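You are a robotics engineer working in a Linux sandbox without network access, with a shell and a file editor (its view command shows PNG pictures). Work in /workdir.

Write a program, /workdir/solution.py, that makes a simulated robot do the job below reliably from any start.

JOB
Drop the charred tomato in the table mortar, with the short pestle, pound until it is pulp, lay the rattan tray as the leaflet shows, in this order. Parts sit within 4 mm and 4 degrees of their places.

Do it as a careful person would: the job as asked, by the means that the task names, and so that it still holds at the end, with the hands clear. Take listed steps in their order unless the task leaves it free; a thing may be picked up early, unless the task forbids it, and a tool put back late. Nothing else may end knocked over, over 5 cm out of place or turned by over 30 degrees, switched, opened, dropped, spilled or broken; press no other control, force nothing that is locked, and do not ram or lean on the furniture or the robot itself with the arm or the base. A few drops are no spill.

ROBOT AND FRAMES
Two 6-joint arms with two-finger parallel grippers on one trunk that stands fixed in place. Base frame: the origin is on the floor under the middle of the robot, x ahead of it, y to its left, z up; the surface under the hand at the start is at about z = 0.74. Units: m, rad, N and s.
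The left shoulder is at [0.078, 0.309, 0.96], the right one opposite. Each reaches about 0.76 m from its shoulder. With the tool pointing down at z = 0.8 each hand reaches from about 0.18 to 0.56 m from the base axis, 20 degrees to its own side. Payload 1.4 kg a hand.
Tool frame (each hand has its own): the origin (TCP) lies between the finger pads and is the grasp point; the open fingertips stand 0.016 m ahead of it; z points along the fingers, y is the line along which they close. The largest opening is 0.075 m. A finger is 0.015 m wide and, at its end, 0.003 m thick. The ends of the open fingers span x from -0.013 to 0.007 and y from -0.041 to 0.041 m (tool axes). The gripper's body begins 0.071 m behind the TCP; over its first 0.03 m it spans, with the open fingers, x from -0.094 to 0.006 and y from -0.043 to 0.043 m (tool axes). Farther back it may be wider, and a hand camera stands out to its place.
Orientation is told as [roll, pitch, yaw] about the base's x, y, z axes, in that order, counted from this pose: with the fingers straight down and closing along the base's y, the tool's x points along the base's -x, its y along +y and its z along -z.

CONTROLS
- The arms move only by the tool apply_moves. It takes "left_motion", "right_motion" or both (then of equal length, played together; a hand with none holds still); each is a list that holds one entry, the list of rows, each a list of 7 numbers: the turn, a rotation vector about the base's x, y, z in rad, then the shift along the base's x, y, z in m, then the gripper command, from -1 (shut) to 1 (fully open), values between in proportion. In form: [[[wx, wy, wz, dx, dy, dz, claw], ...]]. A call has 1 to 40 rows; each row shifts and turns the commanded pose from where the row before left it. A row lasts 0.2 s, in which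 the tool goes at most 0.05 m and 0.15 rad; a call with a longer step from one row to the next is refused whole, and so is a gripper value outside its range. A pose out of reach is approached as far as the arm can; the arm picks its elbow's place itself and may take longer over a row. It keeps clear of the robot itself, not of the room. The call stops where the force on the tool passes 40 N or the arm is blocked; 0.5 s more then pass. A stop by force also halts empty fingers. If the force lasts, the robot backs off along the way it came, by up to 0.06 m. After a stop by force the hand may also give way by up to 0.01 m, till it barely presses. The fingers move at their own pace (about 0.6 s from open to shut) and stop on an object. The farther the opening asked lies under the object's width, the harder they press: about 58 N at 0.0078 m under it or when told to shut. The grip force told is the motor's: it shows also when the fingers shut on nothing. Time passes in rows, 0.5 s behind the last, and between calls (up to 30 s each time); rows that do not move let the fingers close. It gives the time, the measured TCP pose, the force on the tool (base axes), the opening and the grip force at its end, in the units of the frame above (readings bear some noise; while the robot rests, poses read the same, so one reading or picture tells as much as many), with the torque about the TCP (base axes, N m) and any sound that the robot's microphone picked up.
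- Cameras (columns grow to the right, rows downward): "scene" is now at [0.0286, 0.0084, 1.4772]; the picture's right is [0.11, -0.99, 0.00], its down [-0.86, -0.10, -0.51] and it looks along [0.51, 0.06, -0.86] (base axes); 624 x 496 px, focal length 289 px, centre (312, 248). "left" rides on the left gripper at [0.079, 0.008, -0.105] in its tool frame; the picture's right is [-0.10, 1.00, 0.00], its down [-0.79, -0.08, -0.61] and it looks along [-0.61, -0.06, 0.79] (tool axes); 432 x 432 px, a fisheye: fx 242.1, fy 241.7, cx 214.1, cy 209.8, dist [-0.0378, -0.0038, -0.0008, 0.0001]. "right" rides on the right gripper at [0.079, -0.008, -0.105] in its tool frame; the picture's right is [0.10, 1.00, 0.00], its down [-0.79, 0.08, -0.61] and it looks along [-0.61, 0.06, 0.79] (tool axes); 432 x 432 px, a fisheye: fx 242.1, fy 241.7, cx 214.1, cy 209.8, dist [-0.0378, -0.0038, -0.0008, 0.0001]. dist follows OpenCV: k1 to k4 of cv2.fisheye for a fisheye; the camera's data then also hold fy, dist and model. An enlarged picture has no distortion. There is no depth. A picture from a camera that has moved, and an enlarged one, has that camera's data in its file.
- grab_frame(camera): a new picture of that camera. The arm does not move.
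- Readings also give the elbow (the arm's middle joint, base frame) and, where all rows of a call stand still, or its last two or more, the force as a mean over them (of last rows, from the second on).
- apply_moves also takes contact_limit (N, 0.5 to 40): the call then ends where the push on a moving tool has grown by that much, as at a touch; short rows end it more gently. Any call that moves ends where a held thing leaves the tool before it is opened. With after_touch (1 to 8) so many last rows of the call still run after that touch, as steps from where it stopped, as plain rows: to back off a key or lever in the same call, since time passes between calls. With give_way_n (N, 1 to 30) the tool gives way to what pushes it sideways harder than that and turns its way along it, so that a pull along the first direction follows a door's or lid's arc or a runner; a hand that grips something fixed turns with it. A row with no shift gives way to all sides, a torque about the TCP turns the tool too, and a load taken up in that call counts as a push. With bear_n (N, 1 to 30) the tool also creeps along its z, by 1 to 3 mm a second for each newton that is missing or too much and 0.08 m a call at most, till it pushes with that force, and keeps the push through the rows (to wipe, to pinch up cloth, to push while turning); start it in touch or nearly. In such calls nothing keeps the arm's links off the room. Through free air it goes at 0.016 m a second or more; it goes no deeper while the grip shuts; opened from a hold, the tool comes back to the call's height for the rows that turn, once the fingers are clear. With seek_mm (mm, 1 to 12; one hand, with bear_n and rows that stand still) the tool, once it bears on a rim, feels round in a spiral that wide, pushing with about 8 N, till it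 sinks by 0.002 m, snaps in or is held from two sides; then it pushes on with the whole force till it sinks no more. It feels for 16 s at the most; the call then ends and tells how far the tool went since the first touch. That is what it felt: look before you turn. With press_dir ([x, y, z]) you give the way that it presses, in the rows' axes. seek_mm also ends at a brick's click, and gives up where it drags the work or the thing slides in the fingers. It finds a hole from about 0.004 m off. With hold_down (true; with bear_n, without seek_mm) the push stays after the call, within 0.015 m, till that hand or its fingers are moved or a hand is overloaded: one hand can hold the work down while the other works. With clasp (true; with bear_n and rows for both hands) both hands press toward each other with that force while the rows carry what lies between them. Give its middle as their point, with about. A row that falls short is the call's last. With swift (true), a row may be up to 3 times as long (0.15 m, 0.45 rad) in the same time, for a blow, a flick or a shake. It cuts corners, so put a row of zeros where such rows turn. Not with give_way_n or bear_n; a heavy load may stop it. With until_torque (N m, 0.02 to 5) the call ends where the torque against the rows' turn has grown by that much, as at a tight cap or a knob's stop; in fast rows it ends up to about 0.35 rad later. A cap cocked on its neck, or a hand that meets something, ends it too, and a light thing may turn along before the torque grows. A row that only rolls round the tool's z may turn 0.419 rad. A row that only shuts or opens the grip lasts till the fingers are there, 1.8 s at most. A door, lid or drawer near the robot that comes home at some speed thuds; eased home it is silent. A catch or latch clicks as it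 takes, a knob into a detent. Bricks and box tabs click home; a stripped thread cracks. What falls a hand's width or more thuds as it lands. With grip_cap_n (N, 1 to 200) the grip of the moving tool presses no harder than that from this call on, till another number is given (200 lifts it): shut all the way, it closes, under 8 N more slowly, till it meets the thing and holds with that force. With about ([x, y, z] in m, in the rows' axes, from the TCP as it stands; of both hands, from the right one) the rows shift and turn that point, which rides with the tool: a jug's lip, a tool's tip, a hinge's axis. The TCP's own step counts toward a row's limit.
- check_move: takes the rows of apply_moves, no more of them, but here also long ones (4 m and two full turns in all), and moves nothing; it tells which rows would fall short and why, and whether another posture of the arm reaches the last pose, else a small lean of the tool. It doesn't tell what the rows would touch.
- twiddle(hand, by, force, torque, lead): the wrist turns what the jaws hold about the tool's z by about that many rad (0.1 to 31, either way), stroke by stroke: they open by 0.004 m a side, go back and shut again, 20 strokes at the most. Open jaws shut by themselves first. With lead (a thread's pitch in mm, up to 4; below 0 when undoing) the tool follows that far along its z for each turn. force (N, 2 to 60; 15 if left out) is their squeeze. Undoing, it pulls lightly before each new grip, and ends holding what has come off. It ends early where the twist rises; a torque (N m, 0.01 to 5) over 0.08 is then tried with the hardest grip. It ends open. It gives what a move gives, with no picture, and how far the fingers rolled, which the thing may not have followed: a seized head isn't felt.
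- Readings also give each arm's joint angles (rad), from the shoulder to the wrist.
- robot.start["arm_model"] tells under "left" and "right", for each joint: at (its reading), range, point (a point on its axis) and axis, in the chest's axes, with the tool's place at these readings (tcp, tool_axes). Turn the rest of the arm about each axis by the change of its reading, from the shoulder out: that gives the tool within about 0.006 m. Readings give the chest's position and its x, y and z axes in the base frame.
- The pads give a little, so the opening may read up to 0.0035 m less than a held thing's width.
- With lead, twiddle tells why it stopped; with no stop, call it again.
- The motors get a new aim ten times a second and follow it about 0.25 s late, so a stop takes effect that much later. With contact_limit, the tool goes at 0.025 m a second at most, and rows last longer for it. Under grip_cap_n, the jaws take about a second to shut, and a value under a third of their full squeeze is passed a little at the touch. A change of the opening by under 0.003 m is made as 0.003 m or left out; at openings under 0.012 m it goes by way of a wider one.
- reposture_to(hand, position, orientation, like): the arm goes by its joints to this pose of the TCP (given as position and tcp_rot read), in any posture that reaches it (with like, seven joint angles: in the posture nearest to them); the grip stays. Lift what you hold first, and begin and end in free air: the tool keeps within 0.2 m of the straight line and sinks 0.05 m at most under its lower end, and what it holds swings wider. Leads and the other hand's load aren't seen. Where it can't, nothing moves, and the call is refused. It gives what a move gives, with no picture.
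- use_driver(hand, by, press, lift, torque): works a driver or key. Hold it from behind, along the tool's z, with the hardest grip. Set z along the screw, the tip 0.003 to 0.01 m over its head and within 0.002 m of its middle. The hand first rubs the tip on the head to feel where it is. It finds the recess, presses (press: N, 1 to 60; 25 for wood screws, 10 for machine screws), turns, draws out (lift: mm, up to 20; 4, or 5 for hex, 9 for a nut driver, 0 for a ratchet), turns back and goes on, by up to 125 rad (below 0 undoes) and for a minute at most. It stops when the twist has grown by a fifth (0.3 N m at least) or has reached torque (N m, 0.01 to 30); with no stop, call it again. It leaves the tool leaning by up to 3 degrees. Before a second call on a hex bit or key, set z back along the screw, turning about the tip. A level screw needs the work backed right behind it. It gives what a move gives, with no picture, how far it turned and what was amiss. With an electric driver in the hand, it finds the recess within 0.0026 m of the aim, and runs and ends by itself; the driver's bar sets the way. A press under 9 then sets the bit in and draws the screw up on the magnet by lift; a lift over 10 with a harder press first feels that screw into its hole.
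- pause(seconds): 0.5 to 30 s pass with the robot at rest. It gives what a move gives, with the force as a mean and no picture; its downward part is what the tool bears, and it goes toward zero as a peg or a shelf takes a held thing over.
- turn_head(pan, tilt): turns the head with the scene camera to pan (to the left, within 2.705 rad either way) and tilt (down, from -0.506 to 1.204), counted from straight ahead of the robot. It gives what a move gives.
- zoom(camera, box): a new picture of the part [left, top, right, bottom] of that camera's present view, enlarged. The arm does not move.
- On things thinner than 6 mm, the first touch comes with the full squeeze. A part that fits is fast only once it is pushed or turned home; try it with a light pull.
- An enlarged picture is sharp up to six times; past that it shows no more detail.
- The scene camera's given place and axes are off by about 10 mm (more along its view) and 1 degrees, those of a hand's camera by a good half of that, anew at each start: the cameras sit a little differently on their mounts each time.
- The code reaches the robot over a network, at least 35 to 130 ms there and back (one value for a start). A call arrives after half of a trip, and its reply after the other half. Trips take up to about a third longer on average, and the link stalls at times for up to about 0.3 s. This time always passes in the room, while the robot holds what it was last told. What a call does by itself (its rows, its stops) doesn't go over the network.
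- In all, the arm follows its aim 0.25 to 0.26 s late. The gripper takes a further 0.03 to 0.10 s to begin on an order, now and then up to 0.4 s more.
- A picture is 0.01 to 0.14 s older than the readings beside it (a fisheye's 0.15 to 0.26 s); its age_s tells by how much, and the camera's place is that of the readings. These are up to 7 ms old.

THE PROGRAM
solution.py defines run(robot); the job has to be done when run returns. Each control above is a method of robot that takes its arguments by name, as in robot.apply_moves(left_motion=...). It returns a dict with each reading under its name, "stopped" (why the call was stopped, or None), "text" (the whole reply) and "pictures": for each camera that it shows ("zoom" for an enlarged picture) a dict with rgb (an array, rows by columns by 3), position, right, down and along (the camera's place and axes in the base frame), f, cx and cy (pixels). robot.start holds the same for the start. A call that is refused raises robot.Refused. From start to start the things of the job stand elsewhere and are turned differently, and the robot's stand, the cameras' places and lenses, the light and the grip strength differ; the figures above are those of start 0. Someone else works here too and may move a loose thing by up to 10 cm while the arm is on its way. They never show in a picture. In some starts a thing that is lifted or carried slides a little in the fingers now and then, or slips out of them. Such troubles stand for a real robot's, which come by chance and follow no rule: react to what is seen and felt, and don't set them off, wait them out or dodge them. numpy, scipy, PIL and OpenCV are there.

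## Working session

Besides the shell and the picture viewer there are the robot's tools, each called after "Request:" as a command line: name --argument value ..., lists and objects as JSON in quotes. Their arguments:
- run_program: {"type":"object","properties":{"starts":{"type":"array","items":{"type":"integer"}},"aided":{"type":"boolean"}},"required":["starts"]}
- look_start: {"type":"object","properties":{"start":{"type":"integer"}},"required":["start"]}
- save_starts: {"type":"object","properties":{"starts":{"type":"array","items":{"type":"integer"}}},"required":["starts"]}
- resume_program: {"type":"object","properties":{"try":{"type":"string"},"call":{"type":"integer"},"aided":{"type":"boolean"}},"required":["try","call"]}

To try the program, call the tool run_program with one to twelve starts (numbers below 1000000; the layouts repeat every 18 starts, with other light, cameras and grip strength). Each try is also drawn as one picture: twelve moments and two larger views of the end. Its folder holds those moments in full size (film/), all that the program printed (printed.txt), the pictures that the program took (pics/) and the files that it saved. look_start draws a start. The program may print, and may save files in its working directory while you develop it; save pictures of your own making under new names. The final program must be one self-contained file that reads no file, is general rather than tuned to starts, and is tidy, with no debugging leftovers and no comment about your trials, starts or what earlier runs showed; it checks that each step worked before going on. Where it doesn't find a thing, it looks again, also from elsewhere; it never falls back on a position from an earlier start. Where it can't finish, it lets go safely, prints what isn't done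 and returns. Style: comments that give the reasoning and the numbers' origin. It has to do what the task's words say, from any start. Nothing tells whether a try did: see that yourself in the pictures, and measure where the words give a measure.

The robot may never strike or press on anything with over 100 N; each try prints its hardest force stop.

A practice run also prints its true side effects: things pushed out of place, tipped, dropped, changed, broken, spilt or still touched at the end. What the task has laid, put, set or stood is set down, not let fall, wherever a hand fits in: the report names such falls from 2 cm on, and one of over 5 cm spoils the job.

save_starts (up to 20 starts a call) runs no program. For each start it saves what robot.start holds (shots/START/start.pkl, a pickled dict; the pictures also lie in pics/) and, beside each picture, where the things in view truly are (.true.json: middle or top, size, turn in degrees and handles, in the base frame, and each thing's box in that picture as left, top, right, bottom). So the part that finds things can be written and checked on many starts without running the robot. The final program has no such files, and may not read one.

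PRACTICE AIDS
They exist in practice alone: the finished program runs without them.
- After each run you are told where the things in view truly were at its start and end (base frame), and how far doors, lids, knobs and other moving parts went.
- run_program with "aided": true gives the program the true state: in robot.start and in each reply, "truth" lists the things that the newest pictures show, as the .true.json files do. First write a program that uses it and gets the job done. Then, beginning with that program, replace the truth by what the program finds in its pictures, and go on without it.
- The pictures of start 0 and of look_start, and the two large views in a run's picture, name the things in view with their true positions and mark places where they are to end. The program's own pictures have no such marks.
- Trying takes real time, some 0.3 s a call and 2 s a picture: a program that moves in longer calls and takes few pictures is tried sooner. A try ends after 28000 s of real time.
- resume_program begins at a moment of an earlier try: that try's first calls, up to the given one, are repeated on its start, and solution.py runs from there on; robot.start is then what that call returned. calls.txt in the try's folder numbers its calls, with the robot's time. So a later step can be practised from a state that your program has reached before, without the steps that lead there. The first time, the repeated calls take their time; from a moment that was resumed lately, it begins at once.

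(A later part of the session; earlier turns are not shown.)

```bash
cd /workdir; mkdir -p dev; python3 -c "
import json,glob,pickle
for s in range(18):
    d=pickle.load(open(f'shots/{s}/start.pkl','rb'))
    print('START',s,d['left_position'],d['right_position'],d['chest position'],d['chest axes'][0],d['head pan, tilt'],d['pictures']['scene']['f'],d['pictures']['left']['f'],d['pictures']['left']['dist'])
    t=json.load(open(f'shots/{s}/pics/000_scene.true.json'))['things']
    for o in sorted(t,key=lambda o:o['name']):
        print('  ',o['name'],o['centre'],o['size'],o['yaw'],o['tilt'],o['foot_top_z'],{k:v for k,v in o.items() if k not in('name','centre','size','yaw','tilt','foot_top_z','box')} or '')
"
python3 -c "
from PIL import Image
for k in range(3):
    W=Image.new('RGB',(624*3,496*2))
    for i in range(6):
        W.paste(Image.open(f'shots/{k*6+i}/pics/000_scene.png'),(624*(i%3),496*(i//3)))
    W.save(f'dev/m{k}.png')
"
```

```text
START 0 [0.2831, 0.4343, 1.017] [0.2802, -0.1798, 1.018] [-0.0002, -0.0, 0.96] [1.0, 0.0004, 0.0] [0.112, 1.037] 289.3 242.1 [-0.0378 -0.0038 -0.0008  0.0001]
   basket lid [0.404, 0.445, 0.771] [0.086, 0.086, 0.052] -91.0 0 [0.745, 0.797] 
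   basket lid [0.516, 0.444, 0.771] [0.086, 0.086, 0.052] -91.0 0 [0.745, 0.797] 
   basket lid [0.628, 0.442, 0.771] [0.086, 0.086, 0.052] -91.0 0 [0.745, 0.797] 
   charred tomato [0.548, -0.279, 0.761] [0.049, 0.04, 0.032] -68.0 0 [0.745, 0.777] 
   rattan tray [0.537, 0.037, 0.783] [0.336, 0.336, 0.086] -91.0 0 [0.74, 0.826] 
   rice basket [0.402, 0.325, 0.779] [0.076, 0.076, 0.068] -91.0 0 [0.745, 0.813] 
   rice basket [0.514, 0.324, 0.779] [0.076, 0.076, 0.068] -91.0 0 [0.745, 0.813] 
   rice basket [0.626, 0.322, 0.779] [0.076, 0.076, 0.068] -91.0 0 [0.745, 0.813] 
   round aubergine [0.634, -0.367, 0.762] [0.038, 0.038, 0.034] -88.0 0 [0.745, 0.779] 
   round aubergine [0.631, -0.292, 0.762] [0.038, 0.038, 0.034] -88.0 0 [0.745, 0.779] 
   round aubergine [0.629, -0.217, 0.762] [0.038, 0.038, 0.034] -88.0 0 [0.745, 0.779] 
   short pestle [0.535, -0.197, 0.815] [0.032, 0.032, 0.14] -88.0 0 [0.745, 0.885] 
   sticky rice ball [0.381, -0.376, 0.767] [0.054, 0.054, 0.044] -88.0 0 [0.745, 0.789] 
   sticky rice ball [0.466, -0.373, 0.767] [0.054, 0.054, 0.044] -88.0 0 [0.745, 0.789] 
   sticky rice ball [0.551, -0.37, 0.767] [0.054, 0.054, 0.044] -88.0 0 [0.745, 0.789] 
   table mortar [0.406, -0.24, 0.786] [0.111, 0.108, 0.083] -88.0 0 [0.745, 0.828] 
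START 1 [0.2835, 0.4291, 1.018] [0.2344, -0.4933, 1.0207] [0.0001, 0.0, 0.9598] [1.0, 0.0004, 0.0] [0.031, 0.902] 277.3 242.1 [-0.0378 -0.0038 -0.0008  0.0001]
   basket lid [0.338, 0.456, 0.771] [0.086, 0.086, 0.052] -81.0 0 [0.745, 0.797] 
   basket lid [0.448, 0.474, 0.771] [0.086, 0.086, 0.052] -81.0 0 [0.745, 0.797] 
   basket lid [0.559, 0.491, 0.771] [0.086, 0.086, 0.052] -81.0 0 [0.745, 0.797] 
   charred tomato [0.507, -0.291, 0.761] [0.049, 0.04, 0.032] -64.0 0 [0.745, 0.777] 
   rattan tray [0.483, 0.04, 0.783] [0.336, 0.336, 0.086] -90.0 0 [0.74, 0.826] 
   rice basket [0.356, 0.338, 0.779] [0.076, 0.076, 0.068] -81.0 0 [0.745, 0.813] 
   rice basket [0.467, 0.355, 0.779] [0.076, 0.076, 0.068] -81.0 0 [0.745, 0.813] 
   rice basket [0.578, 0.372, 0.779] [0.076, 0.076, 0.068] -81.0 0 [0.745, 0.813] 
   round aubergine [0.6, -0.372, 0.762] [0.038, 0.038, 0.034] -84.0 0 [0.745, 0.779] 
   round aubergine [0.592, -0.297, 0.762] [0.038, 0.038, 0.034] -84.0 0 [0.745, 0.779] 
   round aubergine [0.583, -0.223, 0.762] [0.038, 0.038, 0.034] -84.0 0 [0.745, 0.779] 
   short pestle [0.488, -0.21, 0.815] [0.032, 0.032, 0.14] -84.0 0 [0.745, 0.885] 
   sticky rice ball [0.348, -0.4, 0.767] [0.054, 0.054, 0.044] -84.0 0 [0.745, 0.789] 
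   sticky rice ball [0.433, -0.39, 0.767] [0.054, 0.054, 0.044] -84.0 0 [0.745, 0.789] 
   sticky rice ball [0.517, -0.381, 0.767] [0.054, 0.054, 0.044] -84.0 0 [0.745, 0.789] 
   table mortar [0.363, -0.262, 0.786] [0.111, 0.108, 0.083] -84.0 0 [0.745, 0.828] 
START 2 [0.2812, 0.4357, 1.0186] [0.2382, -0.4873, 1.0189] [-0.0, -0.0, 0.96] [1.0, 0.0004, 0.0] [0.079, 1.201] 259.4 242.1 [-0.0378 -0.0038 -0.0008  0.0001]
   basket lid [0.338, 0.47, 0.771] [0.086, 0.086, 0.052] -85.0 0 [0.745, 0.797] 
   basket lid [0.45, 0.481, 0.771] [0.086, 0.086, 0.052] -85.0 0 [0.745, 0.797] 
   basket lid [0.561, 0.492, 0.771] [0.086, 0.086, 0.052] -85.0 0 [0.745, 0.797] 
   charred tomato [0.499, -0.281, 0.761] [0.049, 0.04, 0.032] -72.0 0 [0.745, 0.777] 
   rattan tray [0.516, 0.044, 0.783] [0.336, 0.336, 0.086] -87.0 0 [0.74, 0.826] 
   rice basket [0.35, 0.351, 0.779] [0.076, 0.076, 0.068] -85.0 0 [0.745, 0.813] 
   rice basket [0.461, 0.362, 0.779] [0.076, 0.076, 0.068] -85.0 0 [0.745, 0.813] 
   rice basket [0.573, 0.372, 0.779] [0.076, 0.076, 0.068] -85.0 0 [0.745, 0.813] 
   round aubergine [0.578, -0.374, 0.762] [0.038, 0.038, 0.034] -92.0 0 [0.745, 0.779] 
   round aubergine [0.581, -0.299, 0.762] [0.038, 0.038, 0.034] -92.0 0 [0.745, 0.779] 
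   round aubergine [0.584, -0.224, 0.762] [0.038, 0.038, 0.034] -92.0 0 [0.745, 0.779] 
   short pestle [0.492, -0.198, 0.815] [0.032, 0.032, 0.14] -92.0 0 [0.745, 0.885] 
   sticky rice ball [0.325, -0.365, 0.767] [0.054, 0.054, 0.044] -92.0 0 [0.745, 0.789] 
   sticky rice ball [0.41, -0.368, 0.767] [0.054, 0.054, 0.044] -92.0 0 [0.745, 0.789] 
   sticky rice ball [0.495, -0.371, 0.767] [0.054, 0.054, 0.044] -92.0 0 [0.745, 0.789] 
   table mortar [0.36, -0.231, 0.786] [0.111, 0.108, 0.083] -92.0 0 [0.745, 0.828] 
START 3 [0.271, 0.4492, 1.022] [0.3033, -0.1393, 1.0183] [0.0001, -0.0, 0.9599] [1.0, 0.0004, 0.0] [0.201, 1.066] 318.4 242.1 [-0.0378 -0.0038 -0.0008  0.0001]
   basket lid [0.32, 0.554, 0.771] [0.086, 0.086, 0.052] -96.0 0 [0.745, 0.797] 
   basket lid [0.432, 0.541, 0.771] [0.086, 0.086, 0.052] -96.0 0 [0.745, 0.797] 
   basket lid [0.543, 0.529, 0.771] [0.086, 0.086, 0.052] -96.0 0 [0.745, 0.797] 
   charred tomato [0.456, -0.244, 0.761] [0.049, 0.04, 0.032] -63.0 0 [0.745, 0.777] 
   rattan tray [0.413, 0.092, 0.783] [0.336, 0.336, 0.086] -93.0 0 [0.74, 0.826] 
   rice basket [0.307, 0.434, 0.779] [0.076, 0.076, 0.068] -96.0 0 [0.745, 0.813] 
   rice basket [0.419, 0.422, 0.779] [0.076, 0.076, 0.068] -96.0 0 [0.745, 0.813] 
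   rice basket [0.53, 0.41, 0.779] [0.076, 0.076, 0.068] -96.0 0 [0.745, 0.813] 
   round aubergine [0.55, -0.322, 0.762] [0.038, 0.038, 0.034] -83.0 0 [0.745, 0.779] 
   round aubergine [0.54, -0.248, 0.762] [0.038, 0.038, 0.034] -83.0 0 [0.745, 0.779] 
   round aubergine [0.531, -0.173, 0.762] [0.038, 0.038, 0.034] -83.0 0 [0.745, 0.779] 
   short pestle [0.435, -0.163, 0.815] [0.032, 0.032, 0.14] -83.0 0 [0.745, 0.885] 
   sticky rice ball [0.299, -0.355, 0.767] [0.054, 0.054, 0.044] -83.0 0 [0.745, 0.789] 
   sticky rice ball [0.383, -0.344, 0.767] [0.054, 0.054, 0.044] -83.0 0 [0.745, 0.789] 
   sticky rice ball [0.468, -0.333, 0.767] [0.054, 0.054, 0.044] -83.0 0 [0.745, 0.789] 
   table mortar [0.311, -0.217, 0.786] [0.111, 0.108, 0.083] -83.0 0 [0.745, 0.828] 
START 4 [0.2798, 0.4385, 1.0157] [0.2414, -0.4865, 1.0196] [-0.0001, 0.0001, 0.9602] [1.0, 0.0004, 0.0] [0.126, 0.918] 245.6 242.1 [-0.0378 -0.0038 -0.0008  0.0001]
   basket lid [0.352, 0.464, 0.771] [0.086, 0.086, 0.052] -91.0 0 [0.745, 0.797] 
   basket lid [0.464, 0.463, 0.771] [0.086, 0.086, 0.052] -91.0 0 [0.745, 0.797] 
   basket lid [0.575, 0.462, 0.771] [0.086, 0.086, 0.052] -91.0 0 [0.745, 0.797] 
   charred tomato [0.502, -0.265, 0.761] [0.049, 0.04, 0.032] -70.0 0 [0.745, 0.777] 
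   rattan tray [0.472, 0.054, 0.783] [0.336, 0.336, 0.086] -90.0 0 [0.74, 0.826] 
   rice basket [0.35, 0.344, 0.779] [0.076, 0.076, 0.068] -91.0 0 [0.745, 0.813] 
   rice basket [0.462, 0.343, 0.779] [0.076, 0.076, 0.068] -91.0 0 [0.745, 0.813] 
   rice basket [0.574, 0.342, 0.779] [0.076, 0.076, 0.068] -91.0 0 [0.745, 0.813] 
   round aubergine [0.585, -0.355, 0.762] [0.038, 0.038, 0.034] -90.0 0 [0.745, 0.779] 
   round aubergine [0.585, -0.28, 0.762] [0.038, 0.038, 0.034] -90.0 0 [0.745, 0.779] 
   round aubergine [0.585, -0.205, 0.762] [0.038, 0.038, 0.034] -90.0 0 [0.745, 0.779] 
   short pestle [0.492, -0.182, 0.815] [0.032, 0.032, 0.14] -90.0 0 [0.745, 0.885] 
   sticky rice ball [0.332, -0.355, 0.767] [0.054, 0.054, 0.044] -90.0 0 [0.745, 0.789] 
   sticky rice ball [0.417, -0.355, 0.767] [0.054, 0.054, 0.044] -90.0 0 [0.745, 0.789] 
   sticky rice ball [0.502, -0.355, 0.767] [0.054, 0.054, 0.044] -90.0 0 [0.745, 0.789] 
   table mortar [0.362, -0.22, 0.786] [0.111, 0.108, 0.083] -90.0 0 [0.745, 0.828] 
START 5 [0.2791, 0.4333, 1.0164] [0.2404, -0.4893, 1.0175] [-0.0001, 0.0001, 0.96] [1.0, 0.0004, 0.0] [0.14, 0.911] 322.0 242.1 [-0.0378 -0.0038 -0.0008  0.0001]
   basket lid [0.38, 0.499, 0.771] [0.086, 0.086, 0.052] -105.0 0 [0.745, 0.797] 
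   basket lid [0.488, 0.47, 0.771] [0.086, 0.086, 0.052] -105.0 0 [0.745, 0.797] 
   basket lid [0.596, 0.441, 0.771] [0.086, 0.086, 0.052] -105.0 0 [0.745, 0.797] 
   charred tomato [0.496, -0.269, 0.761] [0.049, 0.04, 0.032] -66.0 0 [0.745, 0.777] 
   rattan tray [0.477, 0.05, 0.783] [0.336, 0.336, 0.086] -90.0 0 [0.74, 0.826] 
   rice basket [0.349, 0.383, 0.779] [0.076, 0.076, 0.068] -105.0 0 [0.745, 0.813] 
   rice basket [0.457, 0.354, 0.779] [0.076, 0.076, 0.068] -105.0 0 [0.745, 0.813] 
   rice basket [0.565, 0.325, 0.779] [0.076, 0.076, 0.068] -105.0 0 [0.745, 0.813] 
   round aubergine [0.586, -0.353, 0.762] [0.038, 0.038, 0.034] -86.0 0 [0.745, 0.779] 
   round aubergine [0.58, -0.278, 0.762] [0.038, 0.038, 0.034] -86.0 0 [0.745, 0.779] 
   round aubergine [0.574, -0.203, 0.762] [0.038, 0.038, 0.034] -86.0 0 [0.745, 0.779] 
   short pestle [0.48, -0.187, 0.815] [0.032, 0.032, 0.14] -86.0 0 [0.745, 0.885] 
   sticky rice ball [0.334, -0.372, 0.767] [0.054, 0.054, 0.044] -86.0 0 [0.745, 0.789] 
   sticky rice ball [0.418, -0.366, 0.767] [0.054, 0.054, 0.044] -86.0 0 [0.745, 0.789] 
   sticky rice ball [0.503, -0.359, 0.767] [0.054, 0.054, 0.044] -86.0 0 [0.745, 0.789] 
   table mortar [0.353, -0.235, 0.786] [0.111, 0.108, 0.083] -86.0 0 [0.745, 0.828] 
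START 6 [0.3029, 0.1397, 1.0189] [0.2523, -0.4761, 1.0171] [0.0001, -0.0001, 0.9602] [1.0, 0.0004, 0.0] [0.122, 1.012] 271.1 242.1 [-0.0378 -0.0038 -0.0008  0.0001]
   basket lid [0.402, 0.498, 0.771] [0.086, 0.086, 0.052] -89.0 0 [0.745, 0.797] 
   basket lid [0.514, 0.5, 0.771] [0.086, 0.086, 0.052] -89.0 0 [0.745, 0.797] 
   basket lid [0.626, 0.502, 0.771] [0.086, 0.086, 0.052] -89.0 0 [0.745, 0.797] 
   charred tomato [0.547, -0.242, 0.761] [0.049, 0.04, 0.032] -64.0 0 [0.745, 0.777] 
   rattan tray [0.522, 0.092, 0.783] [0.336, 0.336, 0.086] -91.0 0 [0.74, 0.826] 
   rice basket [0.404, 0.378, 0.779] [0.076, 0.076, 0.068] -89.0 0 [0.745, 0.813] 
   rice basket [0.516, 0.38, 0.779] [0.076, 0.076, 0.068] -89.0 0 [0.745, 0.813] 
   rice basket [0.628, 0.382, 0.779] [0.076, 0.076, 0.068] -89.0 0 [0.745, 0.813] 
   round aubergine [0.639, -0.323, 0.762] [0.038, 0.038, 0.034] -84.0 0 [0.745, 0.779] 
   round aubergine [0.631, -0.249, 0.762] [0.038, 0.038, 0.034] -84.0 0 [0.745, 0.779] 
   round aubergine [0.624, -0.174, 0.762] [0.038, 0.038, 0.034] -84.0 0 [0.745, 0.779] 
   short pestle [0.529, -0.161, 0.815] [0.032, 0.032, 0.14] -84.0 0 [0.745, 0.885] 
   sticky rice ball [0.388, -0.35, 0.767] [0.054, 0.054, 0.044] -84.0 0 [0.745, 0.789] 
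   sticky rice ball [0.472, -0.341, 0.767] [0.054, 0.054, 0.044] -84.0 0 [0.745, 0.789] 
   sticky rice ball [0.557, -0.332, 0.767] [0.054, 0.054, 0.044] -84.0 0 [0.745, 0.789] 
   table mortar [0.403, -0.212, 0.786] [0.111, 0.108, 0.083] -84.0 0 [0.745, 0.828] 
START 7 [0.2911, 0.4169, 1.0145] [0.3291, -0.2791, 1.0185] [-0.0002, 0.0002, 0.9601] [1.0, 0.0, 0.0] [0.042, 1.014] 267.6 242.1 [-0.0378 -0.0038 -0.0008  0.0001]
   basket lid [0.336, 0.41, 0.771] [0.086, 0.086, 0.052] -81.0 0 [0.745, 0.797] 
   basket lid [0.446, 0.428, 0.771] [0.086, 0.086, 0.052] -81.0 0 [0.745, 0.797] 
   basket lid [0.557, 0.446, 0.771] [0.086, 0.086, 0.052] -81.0 0 [0.745, 0.797] 
   charred tomato [0.502, -0.315, 0.761] [0.049, 0.04, 0.032] -70.0 0 [0.745, 0.777] 
   rattan tray [0.477, 0.0, 0.783] [0.336, 0.336, 0.086] -90.0 0 [0.74, 0.826] 
   rice basket [0.355, 0.292, 0.779] [0.076, 0.076, 0.068] -81.0 0 [0.745, 0.813] 
   rice basket [0.465, 0.309, 0.779] [0.076, 0.076, 0.068] -81.0 0 [0.745, 0.813] 
   rice basket [0.576, 0.327, 0.779] [0.076, 0.076, 0.068] -81.0 0 [0.745, 0.813] 
   round aubergine [0.585, -0.405, 0.762] [0.038, 0.038, 0.034] -90.0 0 [0.745, 0.779] 
   round aubergine [0.585, -0.33, 0.762] [0.038, 0.038, 0.034] -90.0 0 [0.745, 0.779] 
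   round aubergine [0.585, -0.255, 0.762] [0.038, 0.038, 0.034] -90.0 0 [0.745, 0.779] 
   short pestle [0.492, -0.232, 0.815] [0.032, 0.032, 0.14] -90.0 0 [0.745, 0.885] 
   sticky rice ball [0.332, -0.405, 0.767] [0.054, 0.054, 0.044] -90.0 0 [0.745, 0.789] 
   sticky rice ball [0.417, -0.405, 0.767] [0.054, 0.054, 0.044] -90.0 0 [0.745, 0.789] 
   sticky rice ball [0.502, -0.405, 0.767] [0.054, 0.054, 0.044] -90.0 0 [0.745, 0.789] 
   table mortar [0.362, -0.27, 0.786] [0.111, 0.108, 0.083] -90.0 0 [0.745, 0.828] 
START 8 [0.281, 0.4324, 1.018] [0.24, -0.4923, 1.0178] [-0.0001, -0.0002, 0.9601] [1.0, 0.0004, 0.0] [0.042, 1.082] 276.6 242.1 [-0.0378 -0.0038 -0.0008  0.0001]
   basket lid [0.324, 0.458, 0.771] [0.086, 0.086, 0.052] -89.0 0 [0.745, 0.797] 
   basket lid [0.436, 0.461, 0.771] [0.086, 0.086, 0.052] -89.0 0 [0.745, 0.797] 
   basket lid [0.548, 0.464, 0.771] [0.086, 0.086, 0.052] -89.0 0 [0.745, 0.797] 
   charred tomato [0.503, -0.275, 0.761] [0.049, 0.04, 0.032] -65.0 0 [0.745, 0.777] 
   rattan tray [0.441, 0.051, 0.783] [0.336, 0.336, 0.086] -90.0 0 [0.74, 0.826] 
   rice basket [0.327, 0.338, 0.779] [0.076, 0.076, 0.068] -89.0 0 [0.745, 0.813] 
   rice basket [0.439, 0.341, 0.779] [0.076, 0.076, 0.068] -89.0 0 [0.745, 0.813] 
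   rice basket [0.551, 0.344, 0.779] [0.076, 0.076, 0.068] -89.0 0 [0.745, 0.813] 
   round aubergine [0.593, -0.358, 0.762] [0.038, 0.038, 0.034] -85.0 0 [0.745, 0.779] 
   round aubergine [0.587, -0.284, 0.762] [0.038, 0.038, 0.034] -85.0 0 [0.745, 0.779] 
   round aubergine [0.581, -0.209, 0.762] [0.038, 0.038, 0.034] -85.0 0 [0.745, 0.779] 
   short pestle [0.486, -0.193, 0.815] [0.032, 0.032, 0.14] -85.0 0 [0.745, 0.885] 
   sticky rice ball [0.341, -0.379, 0.767] [0.054, 0.054, 0.044] -85.0 0 [0.745, 0.789] 
   sticky rice ball [0.425, -0.372, 0.767] [0.054, 0.054, 0.044] -85.0 0 [0.745, 0.789] 
   sticky rice ball [0.51, -0.365, 0.767] [0.054, 0.054, 0.044] -85.0 0 [0.745, 0.789] 
   table mortar [0.36, -0.242, 0.786] [0.111, 0.108, 0.083] -85.0 0 [0.745, 0.828] 
START 9 [0.28, 0.4318, 1.0152] [0.2352, -0.4883, 1.019] [-0.0001, 0.0, 0.9599] [1.0, 0.0004, 0.0] [0.117, 0.899] 318.5 242.1 [-0.0378 -0.0038 -0.0008  0.0001]
   basket lid [0.353, 0.46, 0.771] [0.086, 0.086, 0.052] -79.0 0 [0.745, 0.797] 
   basket lid [0.463, 0.482, 0.771] [0.086, 0.086, 0.052] -79.0 0 [0.745, 0.797] 
   basket lid [0.573, 0.504, 0.771] [0.086, 0.086, 0.052] -79.0 0 [0.745, 0.797] 
   charred tomato [0.5, -0.286, 0.761] [0.049, 0.04, 0.032] -66.0 0 [0.745, 0.777] 
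   rattan tray [0.491, 0.043, 0.783] [0.336, 0.336, 0.086] -89.0 0 [0.74, 0.826] 
   rice basket [0.376, 0.342, 0.779] [0.076, 0.076, 0.068] -79.0 0 [0.745, 0.813] 
   rice basket [0.486, 0.364, 0.779] [0.076, 0.076, 0.068] -79.0 0 [0.745, 0.813] 
   rice basket [0.596, 0.386, 0.779] [0.076, 0.076, 0.068] -79.0 0 [0.745, 0.813] 
   round aubergine [0.589, -0.37, 0.762] [0.038, 0.038, 0.034] -86.0 0 [0.745, 0.779] 
   round aubergine [0.583, -0.295, 0.762] [0.038, 0.038, 0.034] -86.0 0 [0.745, 0.779] 
   round aubergine [0.578, -0.221, 0.762] [0.038, 0.038, 0.034] -86.0 0 [0.745, 0.779] 
   short pestle [0.483, -0.205, 0.815] [0.032, 0.032, 0.14] -86.0 0 [0.745, 0.885] 
   sticky rice ball [0.337, -0.389, 0.767] [0.054, 0.054, 0.044] -86.0 0 [0.745, 0.789] 
   sticky rice ball [0.422, -0.383, 0.767] [0.054, 0.054, 0.044] -86.0 0 [0.745, 0.789] 
   sticky rice ball [0.506, -0.376, 0.767] [0.054, 0.054, 0.044] -86.0 0 [0.745, 0.789] 
   table mortar [0.356, -0.252, 0.786] [0.111, 0.108, 0.083] -86.0 0 [0.745, 0.828] 
START 10 [0.2783, 0.439, 1.0167] [0.243, -0.4846, 1.0175] [-0.0, 0.0, 0.9599] [1.0, 0.0004, 0.0] [0.145, 0.965] 322.7 242.1 [-0.0378 -0.0038 -0.0008  0.0001]
   basket lid [0.418, 0.458, 0.771] [0.086, 0.086, 0.052] -90.0 0 [0.745, 0.797] 
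   basket lid [0.53, 0.458, 0.771] [0.086, 0.086, 0.052] -90.0 0 [0.745, 0.797] 
   basket lid [0.642, 0.458, 0.771] [0.086, 0.086, 0.052] -90.0 0 [0.745, 0.797] 
   charred tomato [0.552, -0.265, 0.761] [0.049, 0.04, 0.032] -70.0 0 [0.745, 0.777] 
   rattan tray [0.514, 0.051, 0.783] [0.336, 0.336, 0.086] -88.0 0 [0.74, 0.826] 
   rice basket [0.418, 0.338, 0.779] [0.076, 0.076, 0.068] -90.0 0 [0.745, 0.813] 
   rice basket [0.53, 0.338, 0.779] [0.076, 0.076, 0.068] -90.0 0 [0.745, 0.813] 
   rice basket [0.642, 0.338, 0.779] [0.076, 0.076, 0.068] -90.0 0 [0.745, 0.813] 
   round aubergine [0.635, -0.355, 0.762] [0.038, 0.038, 0.034] -90.0 0 [0.745, 0.779] 
   round aubergine [0.635, -0.28, 0.762] [0.038, 0.038, 0.034] -90.0 0 [0.745, 0.779] 
   round aubergine [0.635, -0.205, 0.762] [0.038, 0.038, 0.034] -90.0 0 [0.745, 0.779] 
   short pestle [0.542, -0.182, 0.815] [0.032, 0.032, 0.14] -90.0 0 [0.745, 0.885] 
   sticky rice ball [0.382, -0.355, 0.767] [0.054, 0.054, 0.044] -90.0 0 [0.745, 0.789] 
   sticky rice ball [0.467, -0.355, 0.767] [0.054, 0.054, 0.044] -90.0 0 [0.745, 0.789] 
   sticky rice ball [0.552, -0.355, 0.767] [0.054, 0.054, 0.044] -90.0 0 [0.745, 0.789] 
   table mortar [0.412, -0.22, 0.786] [0.111, 0.108, 0.083] -90.0 0 [0.745, 0.828] 
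START 11 [0.3065, 0.2995, 1.0178] [0.1827, -0.5263, 1.0191] [-0.0, -0.0001, 0.9601] [1.0, 0.0, 0.0] [-0.229, 0.853] 244.9 242.1 [-0.0378 -0.0038 -0.0008  0.0001]
   basket lid [0.42, 0.335, 0.771] [0.086, 0.086, 0.052] -98.0 0 [0.745, 0.797] 
   basket lid [0.531, 0.32, 0.771] [0.086, 0.086, 0.052] -98.0 0 [0.745, 0.797] 
   basket lid [0.642, 0.304, 0.771] [0.086, 0.086, 0.052] -98.0 0 [0.745, 0.797] 
   charred tomato [0.544, -0.427, 0.761] [0.049, 0.04, 0.032] -68.0 0 [0.745, 0.777] 
   rattan tray [0.527, -0.1, 0.783] [0.336, 0.336, 0.086] -90.0 0 [0.74, 0.826] 
   rice basket [0.403, 0.216, 0.779] [0.076, 0.076, 0.068] -98.0 0 [0.745, 0.813] 
   rice basket [0.514, 0.201, 0.779] [0.076, 0.076, 0.068] -98.0 0 [0.745, 0.813] 
   rice basket [0.625, 0.186, 0.779] [0.076, 0.076, 0.068] -98.0 0 [0.745, 0.813] 
   round aubergine [0.629, -0.515, 0.762] [0.038, 0.038, 0.034] -88.0 0 [0.745, 0.779] 
   round aubergine [0.627, -0.44, 0.762] [0.038, 0.038, 0.034] -88.0 0 [0.745, 0.779] 
   round aubergine [0.625, -0.365, 0.762] [0.038, 0.038, 0.034] -88.0 0 [0.745, 0.779] 
   short pestle [0.531, -0.344, 0.815] [0.032, 0.032, 0.14] -88.0 0 [0.745, 0.885] 
   sticky rice ball [0.376, -0.522, 0.767] [0.054, 0.054, 0.044] -88.0 0 [0.745, 0.789] 
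   sticky rice ball [0.461, -0.519, 0.767] [0.054, 0.054, 0.044] -88.0 0 [0.745, 0.789] 
   sticky rice ball [0.546, -0.517, 0.767] [0.054, 0.054, 0.044] -88.0 0 [0.745, 0.789] 
   table mortar [0.402, -0.386, 0.786] [0.111, 0.108, 0.083] -88.0 0 [0.745, 0.828] 
START 12 [0.2809, 0.4334, 1.0166] [0.2393, -0.4895, 1.0169] [-0.0, 0.0, 0.9599] [1.0, 0.0004, 0.0] [0.178, 1.061] 244.1 242.1 [-0.0378 -0.0038 -0.0008  0.0001]
   basket lid [0.38, 0.425, 0.771] [0.086, 0.086, 0.052] -89.0 0 [0.745, 0.797] 
   basket lid [0.492, 0.426, 0.771] [0.086, 0.086, 0.052] -89.0 0 [0.745, 0.797] 
   basket lid [0.604, 0.428, 0.771] [0.086, 0.086, 0.052] -89.0 0 [0.745, 0.797] 
   charred tomato [0.549, -0.272, 0.761] [0.049, 0.04, 0.032] -68.0 0 [0.745, 0.777] 
   rattan tray [0.534, 0.047, 0.783] [0.336, 0.336, 0.086] -90.0 0 [0.74, 0.826] 
   rice basket [0.381, 0.305, 0.779] [0.076, 0.076, 0.068] -89.0 0 [0.745, 0.813] 
   rice basket [0.493, 0.306, 0.779] [0.076, 0.076, 0.068] -89.0 0 [0.745, 0.813] 
   rice basket [0.605, 0.308, 0.779] [0.076, 0.076, 0.068] -89.0 0 [0.745, 0.813] 
   round aubergine [0.634, -0.36, 0.762] [0.038, 0.038, 0.034] -88.0 0 [0.745, 0.779] 
   round aubergine [0.632, -0.285, 0.762] [0.038, 0.038, 0.034] -88.0 0 [0.745, 0.779] 
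   round aubergine [0.629, -0.21, 0.762] [0.038, 0.038, 0.034] -88.0 0 [0.745, 0.779] 
   short pestle [0.536, -0.19, 0.815] [0.032, 0.032, 0.14] -88.0 0 [0.745, 0.885] 
   sticky rice ball [0.382, -0.368, 0.767] [0.054, 0.054, 0.044] -88.0 0 [0.745, 0.789] 
   sticky rice ball [0.467, -0.366, 0.767] [0.054, 0.054, 0.044] -88.0 0 [0.745, 0.789] 
   sticky rice ball [0.552, -0.363, 0.767] [0.054, 0.054, 0.044] -88.0 0 [0.745, 0.789] 
   table mortar [0.407, -0.233, 0.786] [0.111, 0.108, 0.083] -88.0 0 [0.745, 0.828] 
START 13 [0.2681, 0.4535, 1.0172] [0.2566, -0.4751, 1.0177] [0.0002, 0.0, 0.9599] [1.0, 0.0004, 0.0] [0.183, 0.909] 255.4 242.1 [-0.0378 -0.0038 -0.0008  0.0001]
   basket lid [0.38, 0.509, 0.771] [0.086, 0.086, 0.052] -92.0 0 [0.745, 0.797] 
   basket lid [0.492, 0.505, 0.771] [0.086, 0.086, 0.052] -92.0 0 [0.745, 0.797] 
   basket lid [0.604, 0.502, 0.771] [0.086, 0.086, 0.052] -92.0 0 [0.745, 0.797] 
   charred tomato [0.554, -0.233, 0.761] [0.049, 0.04, 0.032] -65.0 0 [0.745, 0.777] 
   rattan tray [0.497, 0.098, 0.783] [0.336, 0.336, 0.086] -87.0 0 [0.74, 0.826] 
   rice basket [0.376, 0.389, 0.779] [0.076, 0.076, 0.068] -92.0 0 [0.745, 0.813] 
   rice basket [0.488, 0.385, 0.779] [0.076, 0.076, 0.068] -92.0 0 [0.745, 0.813] 
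   rice basket [0.6, 0.382, 0.779] [0.076, 0.076, 0.068] -92.0 0 [0.745, 0.813] 
   round aubergine [0.645, -0.315, 0.762] [0.038, 0.038, 0.034] -85.0 0 [0.745, 0.779] 
   round aubergine [0.638, -0.241, 0.762] [0.038, 0.038, 0.034] -85.0 0 [0.745, 0.779] 
   round aubergine [0.631, -0.166, 0.762] [0.038, 0.038, 0.034] -85.0 0 [0.745, 0.779] 
   short pestle [0.536, -0.151, 0.815] [0.032, 0.032, 0.14] -85.0 0 [0.745, 0.885] 
   sticky rice ball [0.393, -0.338, 0.767] [0.054, 0.054, 0.044] -85.0 0 [0.745, 0.789] 
   sticky rice ball [0.477, -0.331, 0.767] [0.054, 0.054, 0.044] -85.0 0 [0.745, 0.789] 
   sticky rice ball [0.562, -0.323, 0.767] [0.054, 0.054, 0.044] -85.0 0 [0.745, 0.789] 
   table mortar [0.41, -0.201, 0.786] [0.111, 0.108, 0.083] -85.0 0 [0.745, 0.828] 
START 14 [0.2736, 0.4474, 1.0182] [0.2504, -0.4785, 1.0191] [0.0, -0.0001, 0.96] [1.0, 0.0004, 0.0] [0.108, 0.979] 321.0 242.1 [-0.0378 -0.0038 -0.0008  0.0001]
   basket lid [0.411, 0.5, 0.771] [0.086, 0.086, 0.052] -95.0 0 [0.745, 0.797] 
   basket lid [0.522, 0.491, 0.771] [0.086, 0.086, 0.052] -95.0 0 [0.745, 0.797] 
   basket lid [0.634, 0.481, 0.771] [0.086, 0.086, 0.052] -95.0 0 [0.745, 0.797] 
   charred tomato [0.55, -0.25, 0.761] [0.049, 0.04, 0.032] -66.0 0 [0.745, 0.777] 
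   rattan tray [0.53, 0.086, 0.783] [0.336, 0.336, 0.086] -95.0 0 [0.74, 0.826] 
   rice basket [0.401, 0.38, 0.779] [0.076, 0.076, 0.068] -95.0 0 [0.745, 0.813] 
   rice basket [0.513, 0.371, 0.779] [0.076, 0.076, 0.068] -95.0 0 [0.745, 0.813] 
   rice basket [0.624, 0.362, 0.779] [0.076, 0.076, 0.068] -95.0 0 [0.745, 0.813] 
   round aubergine [0.64, -0.333, 0.762] [0.038, 0.038, 0.034] -86.0 0 [0.745, 0.779] 
   round aubergine [0.634, -0.258, 0.762] [0.038, 0.038, 0.034] -86.0 0 [0.745, 0.779] 
   round aubergine [0.628, -0.183, 0.762] [0.038, 0.038, 0.034] -86.0 0 [0.745, 0.779] 
   short pestle [0.533, -0.168, 0.815] [0.032, 0.032, 0.14] -86.0 0 [0.745, 0.885] 
   sticky rice ball [0.387, -0.353, 0.767] [0.054, 0.054, 0.044] -86.0 0 [0.745, 0.789] 
   sticky rice ball [0.472, -0.346, 0.767] [0.054, 0.054, 0.044] -86.0 0 [0.745, 0.789] 
   sticky rice ball [0.557, -0.34, 0.767] [0.054, 0.054, 0.044] -86.0 0 [0.745, 0.789] 
   table mortar [0.407, -0.216, 0.786] [0.111, 0.108, 0.083] -86.0 0 [0.745, 0.828] 
START 15 [0.2649, 0.4563, 1.0184] [0.2583, -0.4655, 1.0178] [-0.0001, -0.0001, 0.96] [1.0, 0.0, 0.0] [0.157, 1.159] 261.7 242.1 [-0.0378 -0.0038 -0.0008  0.0001]
   basket lid [0.357, 0.494, 0.771] [0.086, 0.086, 0.052] -88.0 0 [0.745, 0.797] 
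   basket lid [0.469, 0.499, 0.771] [0.086, 0.086, 0.052] -88.0 0 [0.745, 0.797] 
   basket lid [0.581, 0.503, 0.771] [0.086, 0.086, 0.052] -88.0 0 [0.745, 0.797] 
   charred tomato [0.502, -0.215, 0.761] [0.049, 0.04, 0.032] -70.0 0 [0.745, 0.777] 
   rattan tray [0.477, 0.1, 0.783] [0.336, 0.336, 0.086] -90.0 0 [0.74, 0.826] 
   rice basket [0.362, 0.375, 0.779] [0.076, 0.076, 0.068] -88.0 0 [0.745, 0.813] 
   rice basket [0.474, 0.379, 0.779] [0.076, 0.076, 0.068] -88.0 0 [0.745, 0.813] 
   rice basket [0.586, 0.383, 0.779] [0.076, 0.076, 0.068] -88.0 0 [0.745, 0.813] 
   round aubergine [0.585, -0.305, 0.762] [0.038, 0.038, 0.034] -90.0 0 [0.745, 0.779] 
   round aubergine [0.585, -0.23, 0.762] [0.038, 0.038, 0.034] -90.0 0 [0.745, 0.779] 
   round aubergine [0.585, -0.155, 0.762] [0.038, 0.038, 0.034] -90.0 0 [0.745, 0.779] 
   short pestle [0.492, -0.132, 0.815] [0.032, 0.032, 0.14] -90.0 0 [0.745, 0.885] 
   sticky rice ball [0.332, -0.305, 0.767] [0.054, 0.054, 0.044] -90.0 0 [0.745, 0.789] 
   sticky rice ball [0.417, -0.305, 0.767] [0.054, 0.054, 0.044] -90.0 0 [0.745, 0.789] 
   sticky rice ball [0.502, -0.305, 0.767] [0.054, 0.054, 0.044] -90.0 0 [0.745, 0.789] 
   table mortar [0.362, -0.17, 0.786] [0.111, 0.108, 0.083] -90.0 0 [0.745, 0.828] 
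START 16 [0.294, 0.4122, 1.018] [0.3214, -0.2284, 1.0186] [-0.0002, -0.0001, 0.9601] [1.0, 0.0, 0.0] [-0.059, 1.147] 263.3 242.1 [-0.0378 -0.0038 -0.0008  0.0001]
   basket lid [0.372, 0.407, 0.771] [0.086, 0.086, 0.052] -89.0 0 [0.745, 0.797] 
   basket lid [0.484, 0.409, 0.771] [0.086, 0.086, 0.052] -89.0 0 [0.745, 0.797] 
   basket lid [0.596, 0.41, 0.771] [0.086, 0.086, 0.052] -89.0 0 [0.745, 0.797] 
   charred tomato [0.5, -0.321, 0.761] [0.049, 0.04, 0.032] -71.0 0 [0.745, 0.777] 
   rattan tray [0.477, 0.0, 0.783] [0.336, 0.336, 0.086] -90.0 0 [0.74, 0.826] 
   rice basket [0.373, 0.287, 0.779] [0.076, 0.076, 0.068] -89.0 0 [0.745, 0.813] 
   rice basket [0.485, 0.289, 0.779] [0.076, 0.076, 0.068] -89.0 0 [0.745, 0.813] 
   rice basket [0.597, 0.29, 0.779] [0.076, 0.076, 0.068] -89.0 0 [0.745, 0.813] 
   round aubergine [0.581, -0.413, 0.762] [0.038, 0.038, 0.034] -91.0 0 [0.745, 0.779] 
   round aubergine [0.582, -0.338, 0.762] [0.038, 0.038, 0.034] -91.0 0 [0.745, 0.779] 
   round aubergine [0.584, -0.263, 0.762] [0.038, 0.038, 0.034] -91.0 0 [0.745, 0.779] 
   short pestle [0.491, -0.238, 0.815] [0.032, 0.032, 0.14] -91.0 0 [0.745, 0.885] 
   sticky rice ball [0.328, -0.408, 0.767] [0.054, 0.054, 0.044] -91.0 0 [0.745, 0.789] 
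   sticky rice ball [0.413, -0.41, 0.767] [0.054, 0.054, 0.044] -91.0 0 [0.745, 0.789] 
   sticky rice ball [0.498, -0.411, 0.767] [0.054, 0.054, 0.044] -91.0 0 [0.745, 0.789] 
   table mortar [0.36, -0.274, 0.786] [0.111, 0.108, 0.083] -91.0 0 [0.745, 0.828] 
START 17 [0.2822, 0.4312, 1.0165] [0.2761, -0.1879, 1.0189] [0.0001, -0.0003, 0.9601] [1.0, 0.0004, 0.0] [0.061, 1.068] 270.9 242.1 [-0.0378 -0.0038 -0.0008  0.0001]
   basket lid [0.323, 0.427, 0.771] [0.086, 0.086, 0.052] -87.0 0 [0.745, 0.797] 
   basket lid [0.435, 0.433, 0.771] [0.086, 0.086, 0.052] -87.0 0 [0.745, 0.797] 
   basket lid [0.547, 0.439, 0.771] [0.086, 0.086, 0.052] -87.0 0 [0.745, 0.797] 
   charred tomato [0.452, -0.265, 0.761] [0.049, 0.04, 0.032] -70.0 0 [0.745, 0.777] 
   rattan tray [0.427, 0.05, 0.783] [0.336, 0.336, 0.086] -90.0 0 [0.74, 0.826] 
   rice basket [0.33, 0.307, 0.779] [0.076, 0.076, 0.068] -87.0 0 [0.745, 0.813] 
   rice basket [0.442, 0.313, 0.779] [0.076, 0.076, 0.068] -87.0 0 [0.745, 0.813] 
   rice basket [0.553, 0.319, 0.779] [0.076, 0.076, 0.068] -87.0 0 [0.745, 0.813] 
   round aubergine [0.535, -0.355, 0.762] [0.038, 0.038, 0.034] -90.0 0 [0.745, 0.779] 
   round aubergine [0.535, -0.28, 0.762] [0.038, 0.038, 0.034] -90.0 0 [0.745, 0.779] 
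   round aubergine [0.535, -0.205, 0.762] [0.038, 0.038, 0.034] -90.0 0 [0.745, 0.779] 
   short pestle [0.442, -0.182, 0.815] [0.032, 0.032, 0.14] -90.0 0 [0.745, 0.885] 
   sticky rice ball [0.282, -0.355, 0.767] [0.054, 0.054, 0.044] -90.0 0 [0.745, 0.789] 
   sticky rice ball [0.367, -0.355, 0.767] [0.054, 0.054, 0.044] -90.0 0 [0.745, 0.789] 
   sticky rice ball [0.452, -0.355, 0.767] [0.054, 0.054, 0.044] -90.0 0 [0.745, 0.789] 
   table mortar [0.312, -0.22, 0.786] [0.111, 0.108, 0.083] -90.0 0 [0.745, 0.828] 
```

View /workdir/dev/m0.png

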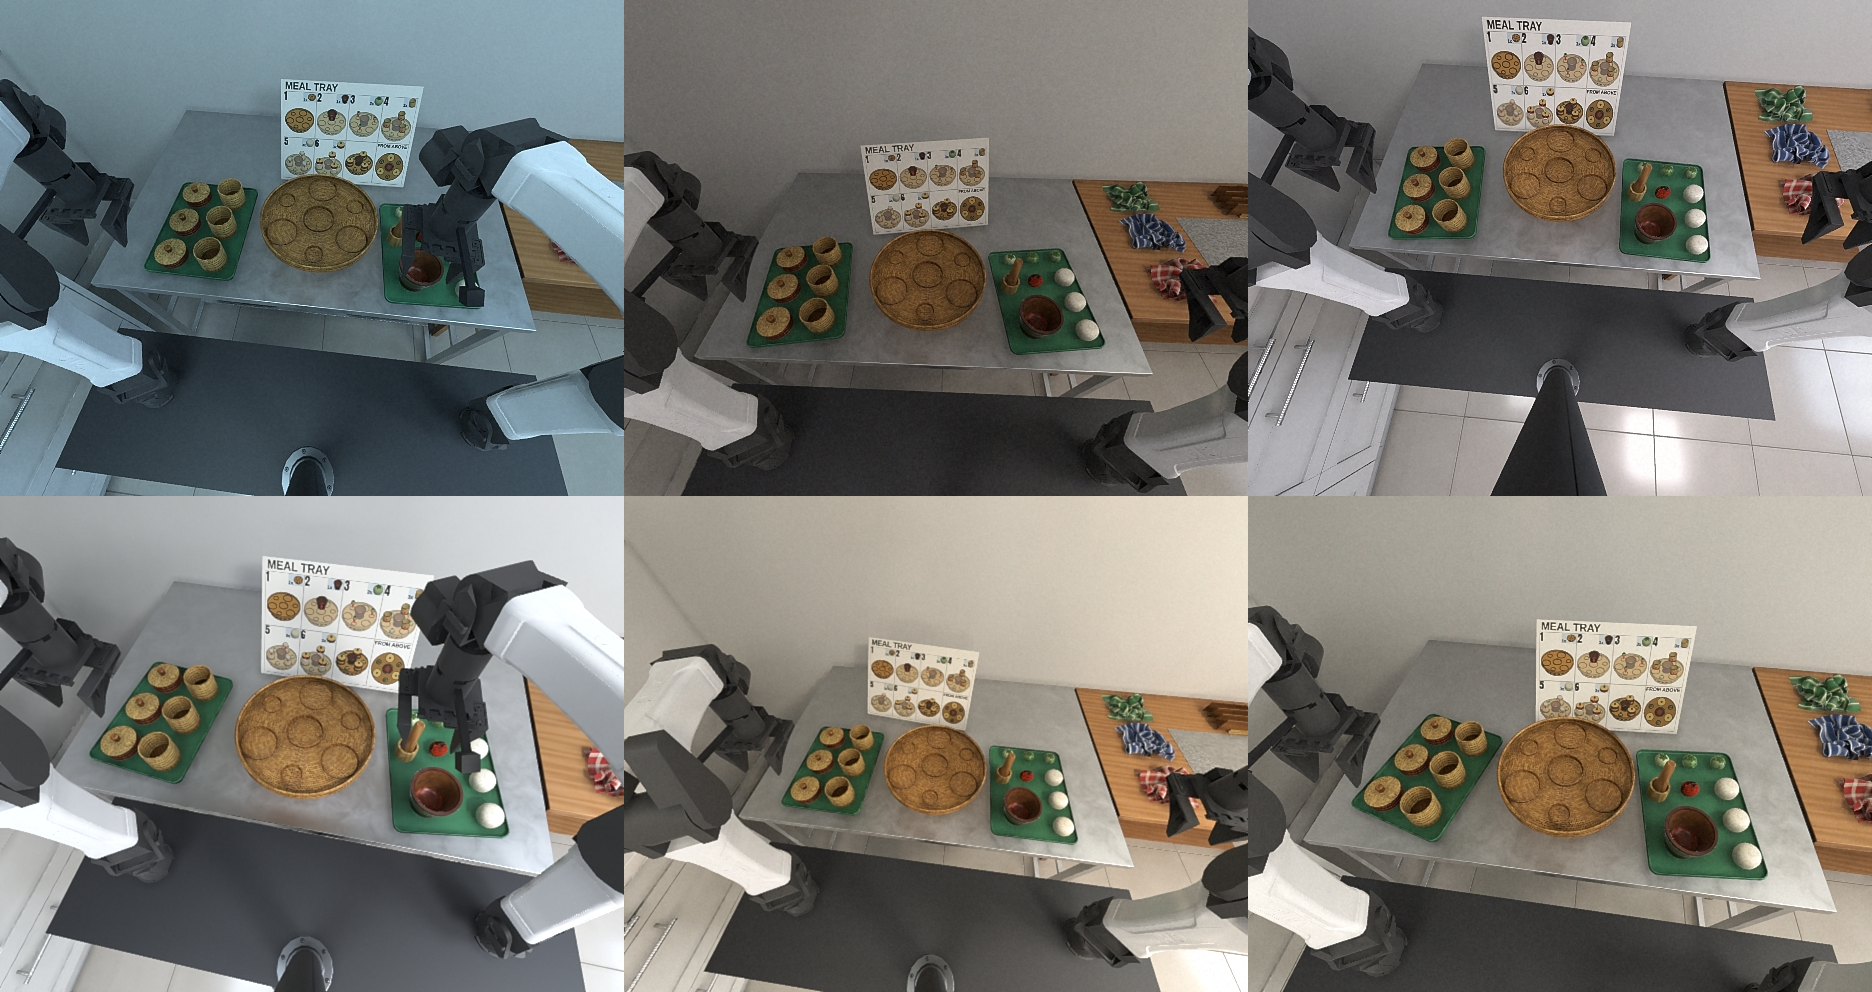

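```bash
cd /workdir; cat > solution.py <<'EOF'
import numpy as np, pickle
def proj(c,p):
    d=np.array(p)-c['position']; z=d@c['along']
    return np.array([c['cx']+c['f']*(d@c['right'])/z, c['cy']+c['f']*(d@c['down'])/z]), z
def run(robot):
    s=robot.start
    print(s['truth'])
    cam=s['pictures']['scene']
    def zoom(p,r):
        uv,z=proj(cam,p); h=r*cam['f']/z
        o=robot.zoom(camera='scene',box=[float(uv[0]-h),float(uv[1]-h),float(uv[0]+h),float(uv[1]+h)])
        pic=o['pictures']['zoom']
        print({k:(v if k!='rgb' else v.shape) for k,v in pic.items()}, o['pictures'].keys(), o.keys())
        print(o['text'])
    T=s['truth']
    if isinstance(T,dict): T=T['things']
    g=lambda n:[t for t in T if t['name']==n]
    robot.zoom(camera='scene',box=[230,130,372,240])
    robot.zoom(camera='scene',box=[235,148,305,198])
    robot.zoom(camera='scene',box=[298,145,368,195])
    robot.zoom(camera='scene',box=[240,188,310,238])
    robot.zoom(camera='scene',box=[298,183,368,233])
    zoom(g('rattan tray')[0]['centre'],0.2)
    zoom(g('table mortar')[0]['centre'],0.1)
    zoom(g('charred tomato')[0]['centre'],0.15)
    zoom(g('rice basket')[0]['centre'],0.1)
    zoom(g('basket lid')[0]['centre'],0.1)
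EOF
```

```text
(no output)
```

Request:
run_program --starts '[1]' --aided true

```text
start 1: the program ran to its end; ended at 2 s after 10 calls; force stops 0; side effects: none; picture: runs/002_start1/film.png
truly, at the start (base frame, m): charred tomato middle [0.507, -0.291, 0.761], turned -64.0 degrees; table mortar middle [0.363, -0.262, 0.786], turned -84.0 degrees; short pestle middle [0.488, -0.21, 0.815], turned -84.0 degrees; rattan tray middle [0.483, 0.04, 0.783], turned -90.0 degrees; rice basket middle [0.356, 0.338, 0.779], turned -81.0 degrees; sticky rice ball middle [0.348, -0.4, 0.767], turned -84.0 degrees; basket lid middle [0.338, 0.456, 0.771], turned -81.0 degrees; round aubergine middle [0.6, -0.372, 0.762], turned -84.0 degrees; rice basket middle [0.467, 0.355, 0.779], turned -81.0 degrees; sticky rice ball middle [0.433, -0.39, 0.767], turned -84.0 degrees; basket lid middle [0.448, 0.474, 0.771], turned -81.0 degrees; round aubergine middle [0.592, -0.297, 0.762], turned -84.0 degrees; rice basket middle [0.578, 0.372, 0.779], turned -81.0 degrees; sticky rice ball middle [0.517, -0.381, 0.767], turned -84.0 degrees; basket lid middle [0.559, 0.491, 0.771], turned -81.0 degrees; round aubergine middle [0.583, -0.223, 0.762], turned -84.0 degrees
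truly, at the end (base frame, m): charred tomato middle [0.507, -0.291, 0.761], turned -64.0 degrees; table mortar middle [0.363, -0.262, 0.786], turned -84.0 degrees; short pestle middle [0.488, -0.21, 0.815], turned -84.0 degrees; rattan tray middle [0.483, 0.04, 0.783], turned -90.0 degrees; rice basket middle [0.356, 0.338, 0.779], turned -81.0 degrees; sticky rice ball middle [0.348, -0.4, 0.767], turned -84.0 degrees; basket lid middle [0.338, 0.456, 0.771], turned -81.0 degrees; round aubergine middle [0.6, -0.372, 0.762], turned -84.0 degrees; rice basket middle [0.467, 0.355, 0.779], turned -81.0 degrees; sticky rice ball middle [0.433, -0.39, 0.767], turned -84.0 degrees; basket lid middle [0.448, 0.474, 0.771], turned -81.0 degrees; round aubergine middle [0.592, -0.297, 0.762], turned -84.0 degrees; rice basket middle [0.578, 0.372, 0.779], turned -81.0 degrees; sticky rice ball middle [0.517, -0.381, 0.767], turned -84.0 degrees; basket lid middle [0.559, 0.491, 0.771], turned -81.0 degrees; round aubergine middle [0.583, -0.223, 0.762], turned -84.0 degrees
e': [0.054, 0.054, 0.044], 'yaw': -84.0, 'tilt': 0, 'foot_top_z': [0.745, 0.789]}, {'name': 'basket lid', 'centre': [0.559, 0.491, 0.771], 'size': [0.086, 0.086, 0.052], 'yaw': -81.0, 'tilt': 0, 'foot_top_z': [0.745, 0.797]}, {'name': 'round aubergine', 'centre': [0.583, -0.223, 0.762], 'size': [0.038, 0.038, 0.034], 'yaw': -84.0, 'tilt': 0, 'foot_top_z': [0.745, 0.779]}]
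{'position': array([0.0387, 0.0027, 1.488 ]), 'right': array([ 0.0314, -0.9995,  0.    ]), 'down': array([-0.7847, -0.0246, -0.6194]), 'along': array([ 0.6191,  0.0194, -0.7851]), 'f': 1028.8, 'cx': 340.8, 'cy': 139.9, 'age_s': 0.04, 'rgb': (496, 624, 3)} dict_keys(['zoom']) dict_keys(['stopped', 'text', '3.71 times; it has an f, cx and cy of its own', 'truth', 'pictures'])
3.71 times; it has an f, cx and cy of its own
{'position': array([0.0387, 0.0027, 1.488 ]), 'right': array([ 0.0314, -0.9995,  0.    ]), 'down': array([-0.7847, -0.0246, -0.6194]), 'along': array([ 0.6191,  0.0194, -0.7851]), 'f': 1851.3, 'cx': -369.2, 'cy': -215.6, 'age_s': 0.024, 'rgb': (496, 624, 3)} dict_keys(['zoom']) dict_keys(['stopped', 'text', '6.68 times; it has an f, cx and cy of its own', 'truth', 'pictures'])
6.68 times; it has an f, cx and cy of its own
{'position': array([0.0387, 0.0027, 1.488 ]), 'right': array([ 0.0314, -0.9995,  0.    ]), 'down': array([-0.7847, -0.0246, -0.6194]), 'along': array([ 0.6191,  0.0194, -0.7851]), 'f': 1413.7, 'cx': -198.0, 'cy': 98.9, 'age_s': 0.018, 'rgb': (496, 624, 3)} dict_keys(['zoom']) dict_keys(['stopped', 'text', '5.10 times; it has an f, cx and cy of its own', 'truth', 'pictures'])
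5.10 times; it has an f, cx and cy of its own
{'position': array([0.0387, 0.0027, 1.488 ]), 'right': array([ 0.0314, -0.9995,  0.    ]), 'down': array([-0.7847, -0.0246, -0.6194]), 'along': array([ 0.6191,  0.0194, -0.7851]), 'f': 1884.3, 'cx': 1118.5, 'cy': -203.2, 'age_s': 0.041, 'rgb': (496, 624, 3)} dict_keys(['zoom']) dict_keys(['stopped', 'text', '6.80 times; it has an f, cx and cy of its own', 'truth', 'pictures'])
6.80 times; it has an f, cx and cy of its own
{'position': array([0.0387, 0.0027, 1.488 ]), 'right': array([ 0.0314, -0.9995,  0.    ]), 'down': array([-0.7847, -0.0246, -0.6194]), 'along': array([ 0.6191,  0.0194, -0.7851]), 'f': 1879.1, 'cx': 1412.8, 'cy': -243.3, 'age_s': 0.035, 'rgb': (496, 624, 3)} dict_keys(['zoom']) dict_keys(['stopped', 'text', '6.78 times; it has an f, cx and cy of its own', 'truth', 'pictures'])
6.78 times; it has an f, cx and cy of its own
```

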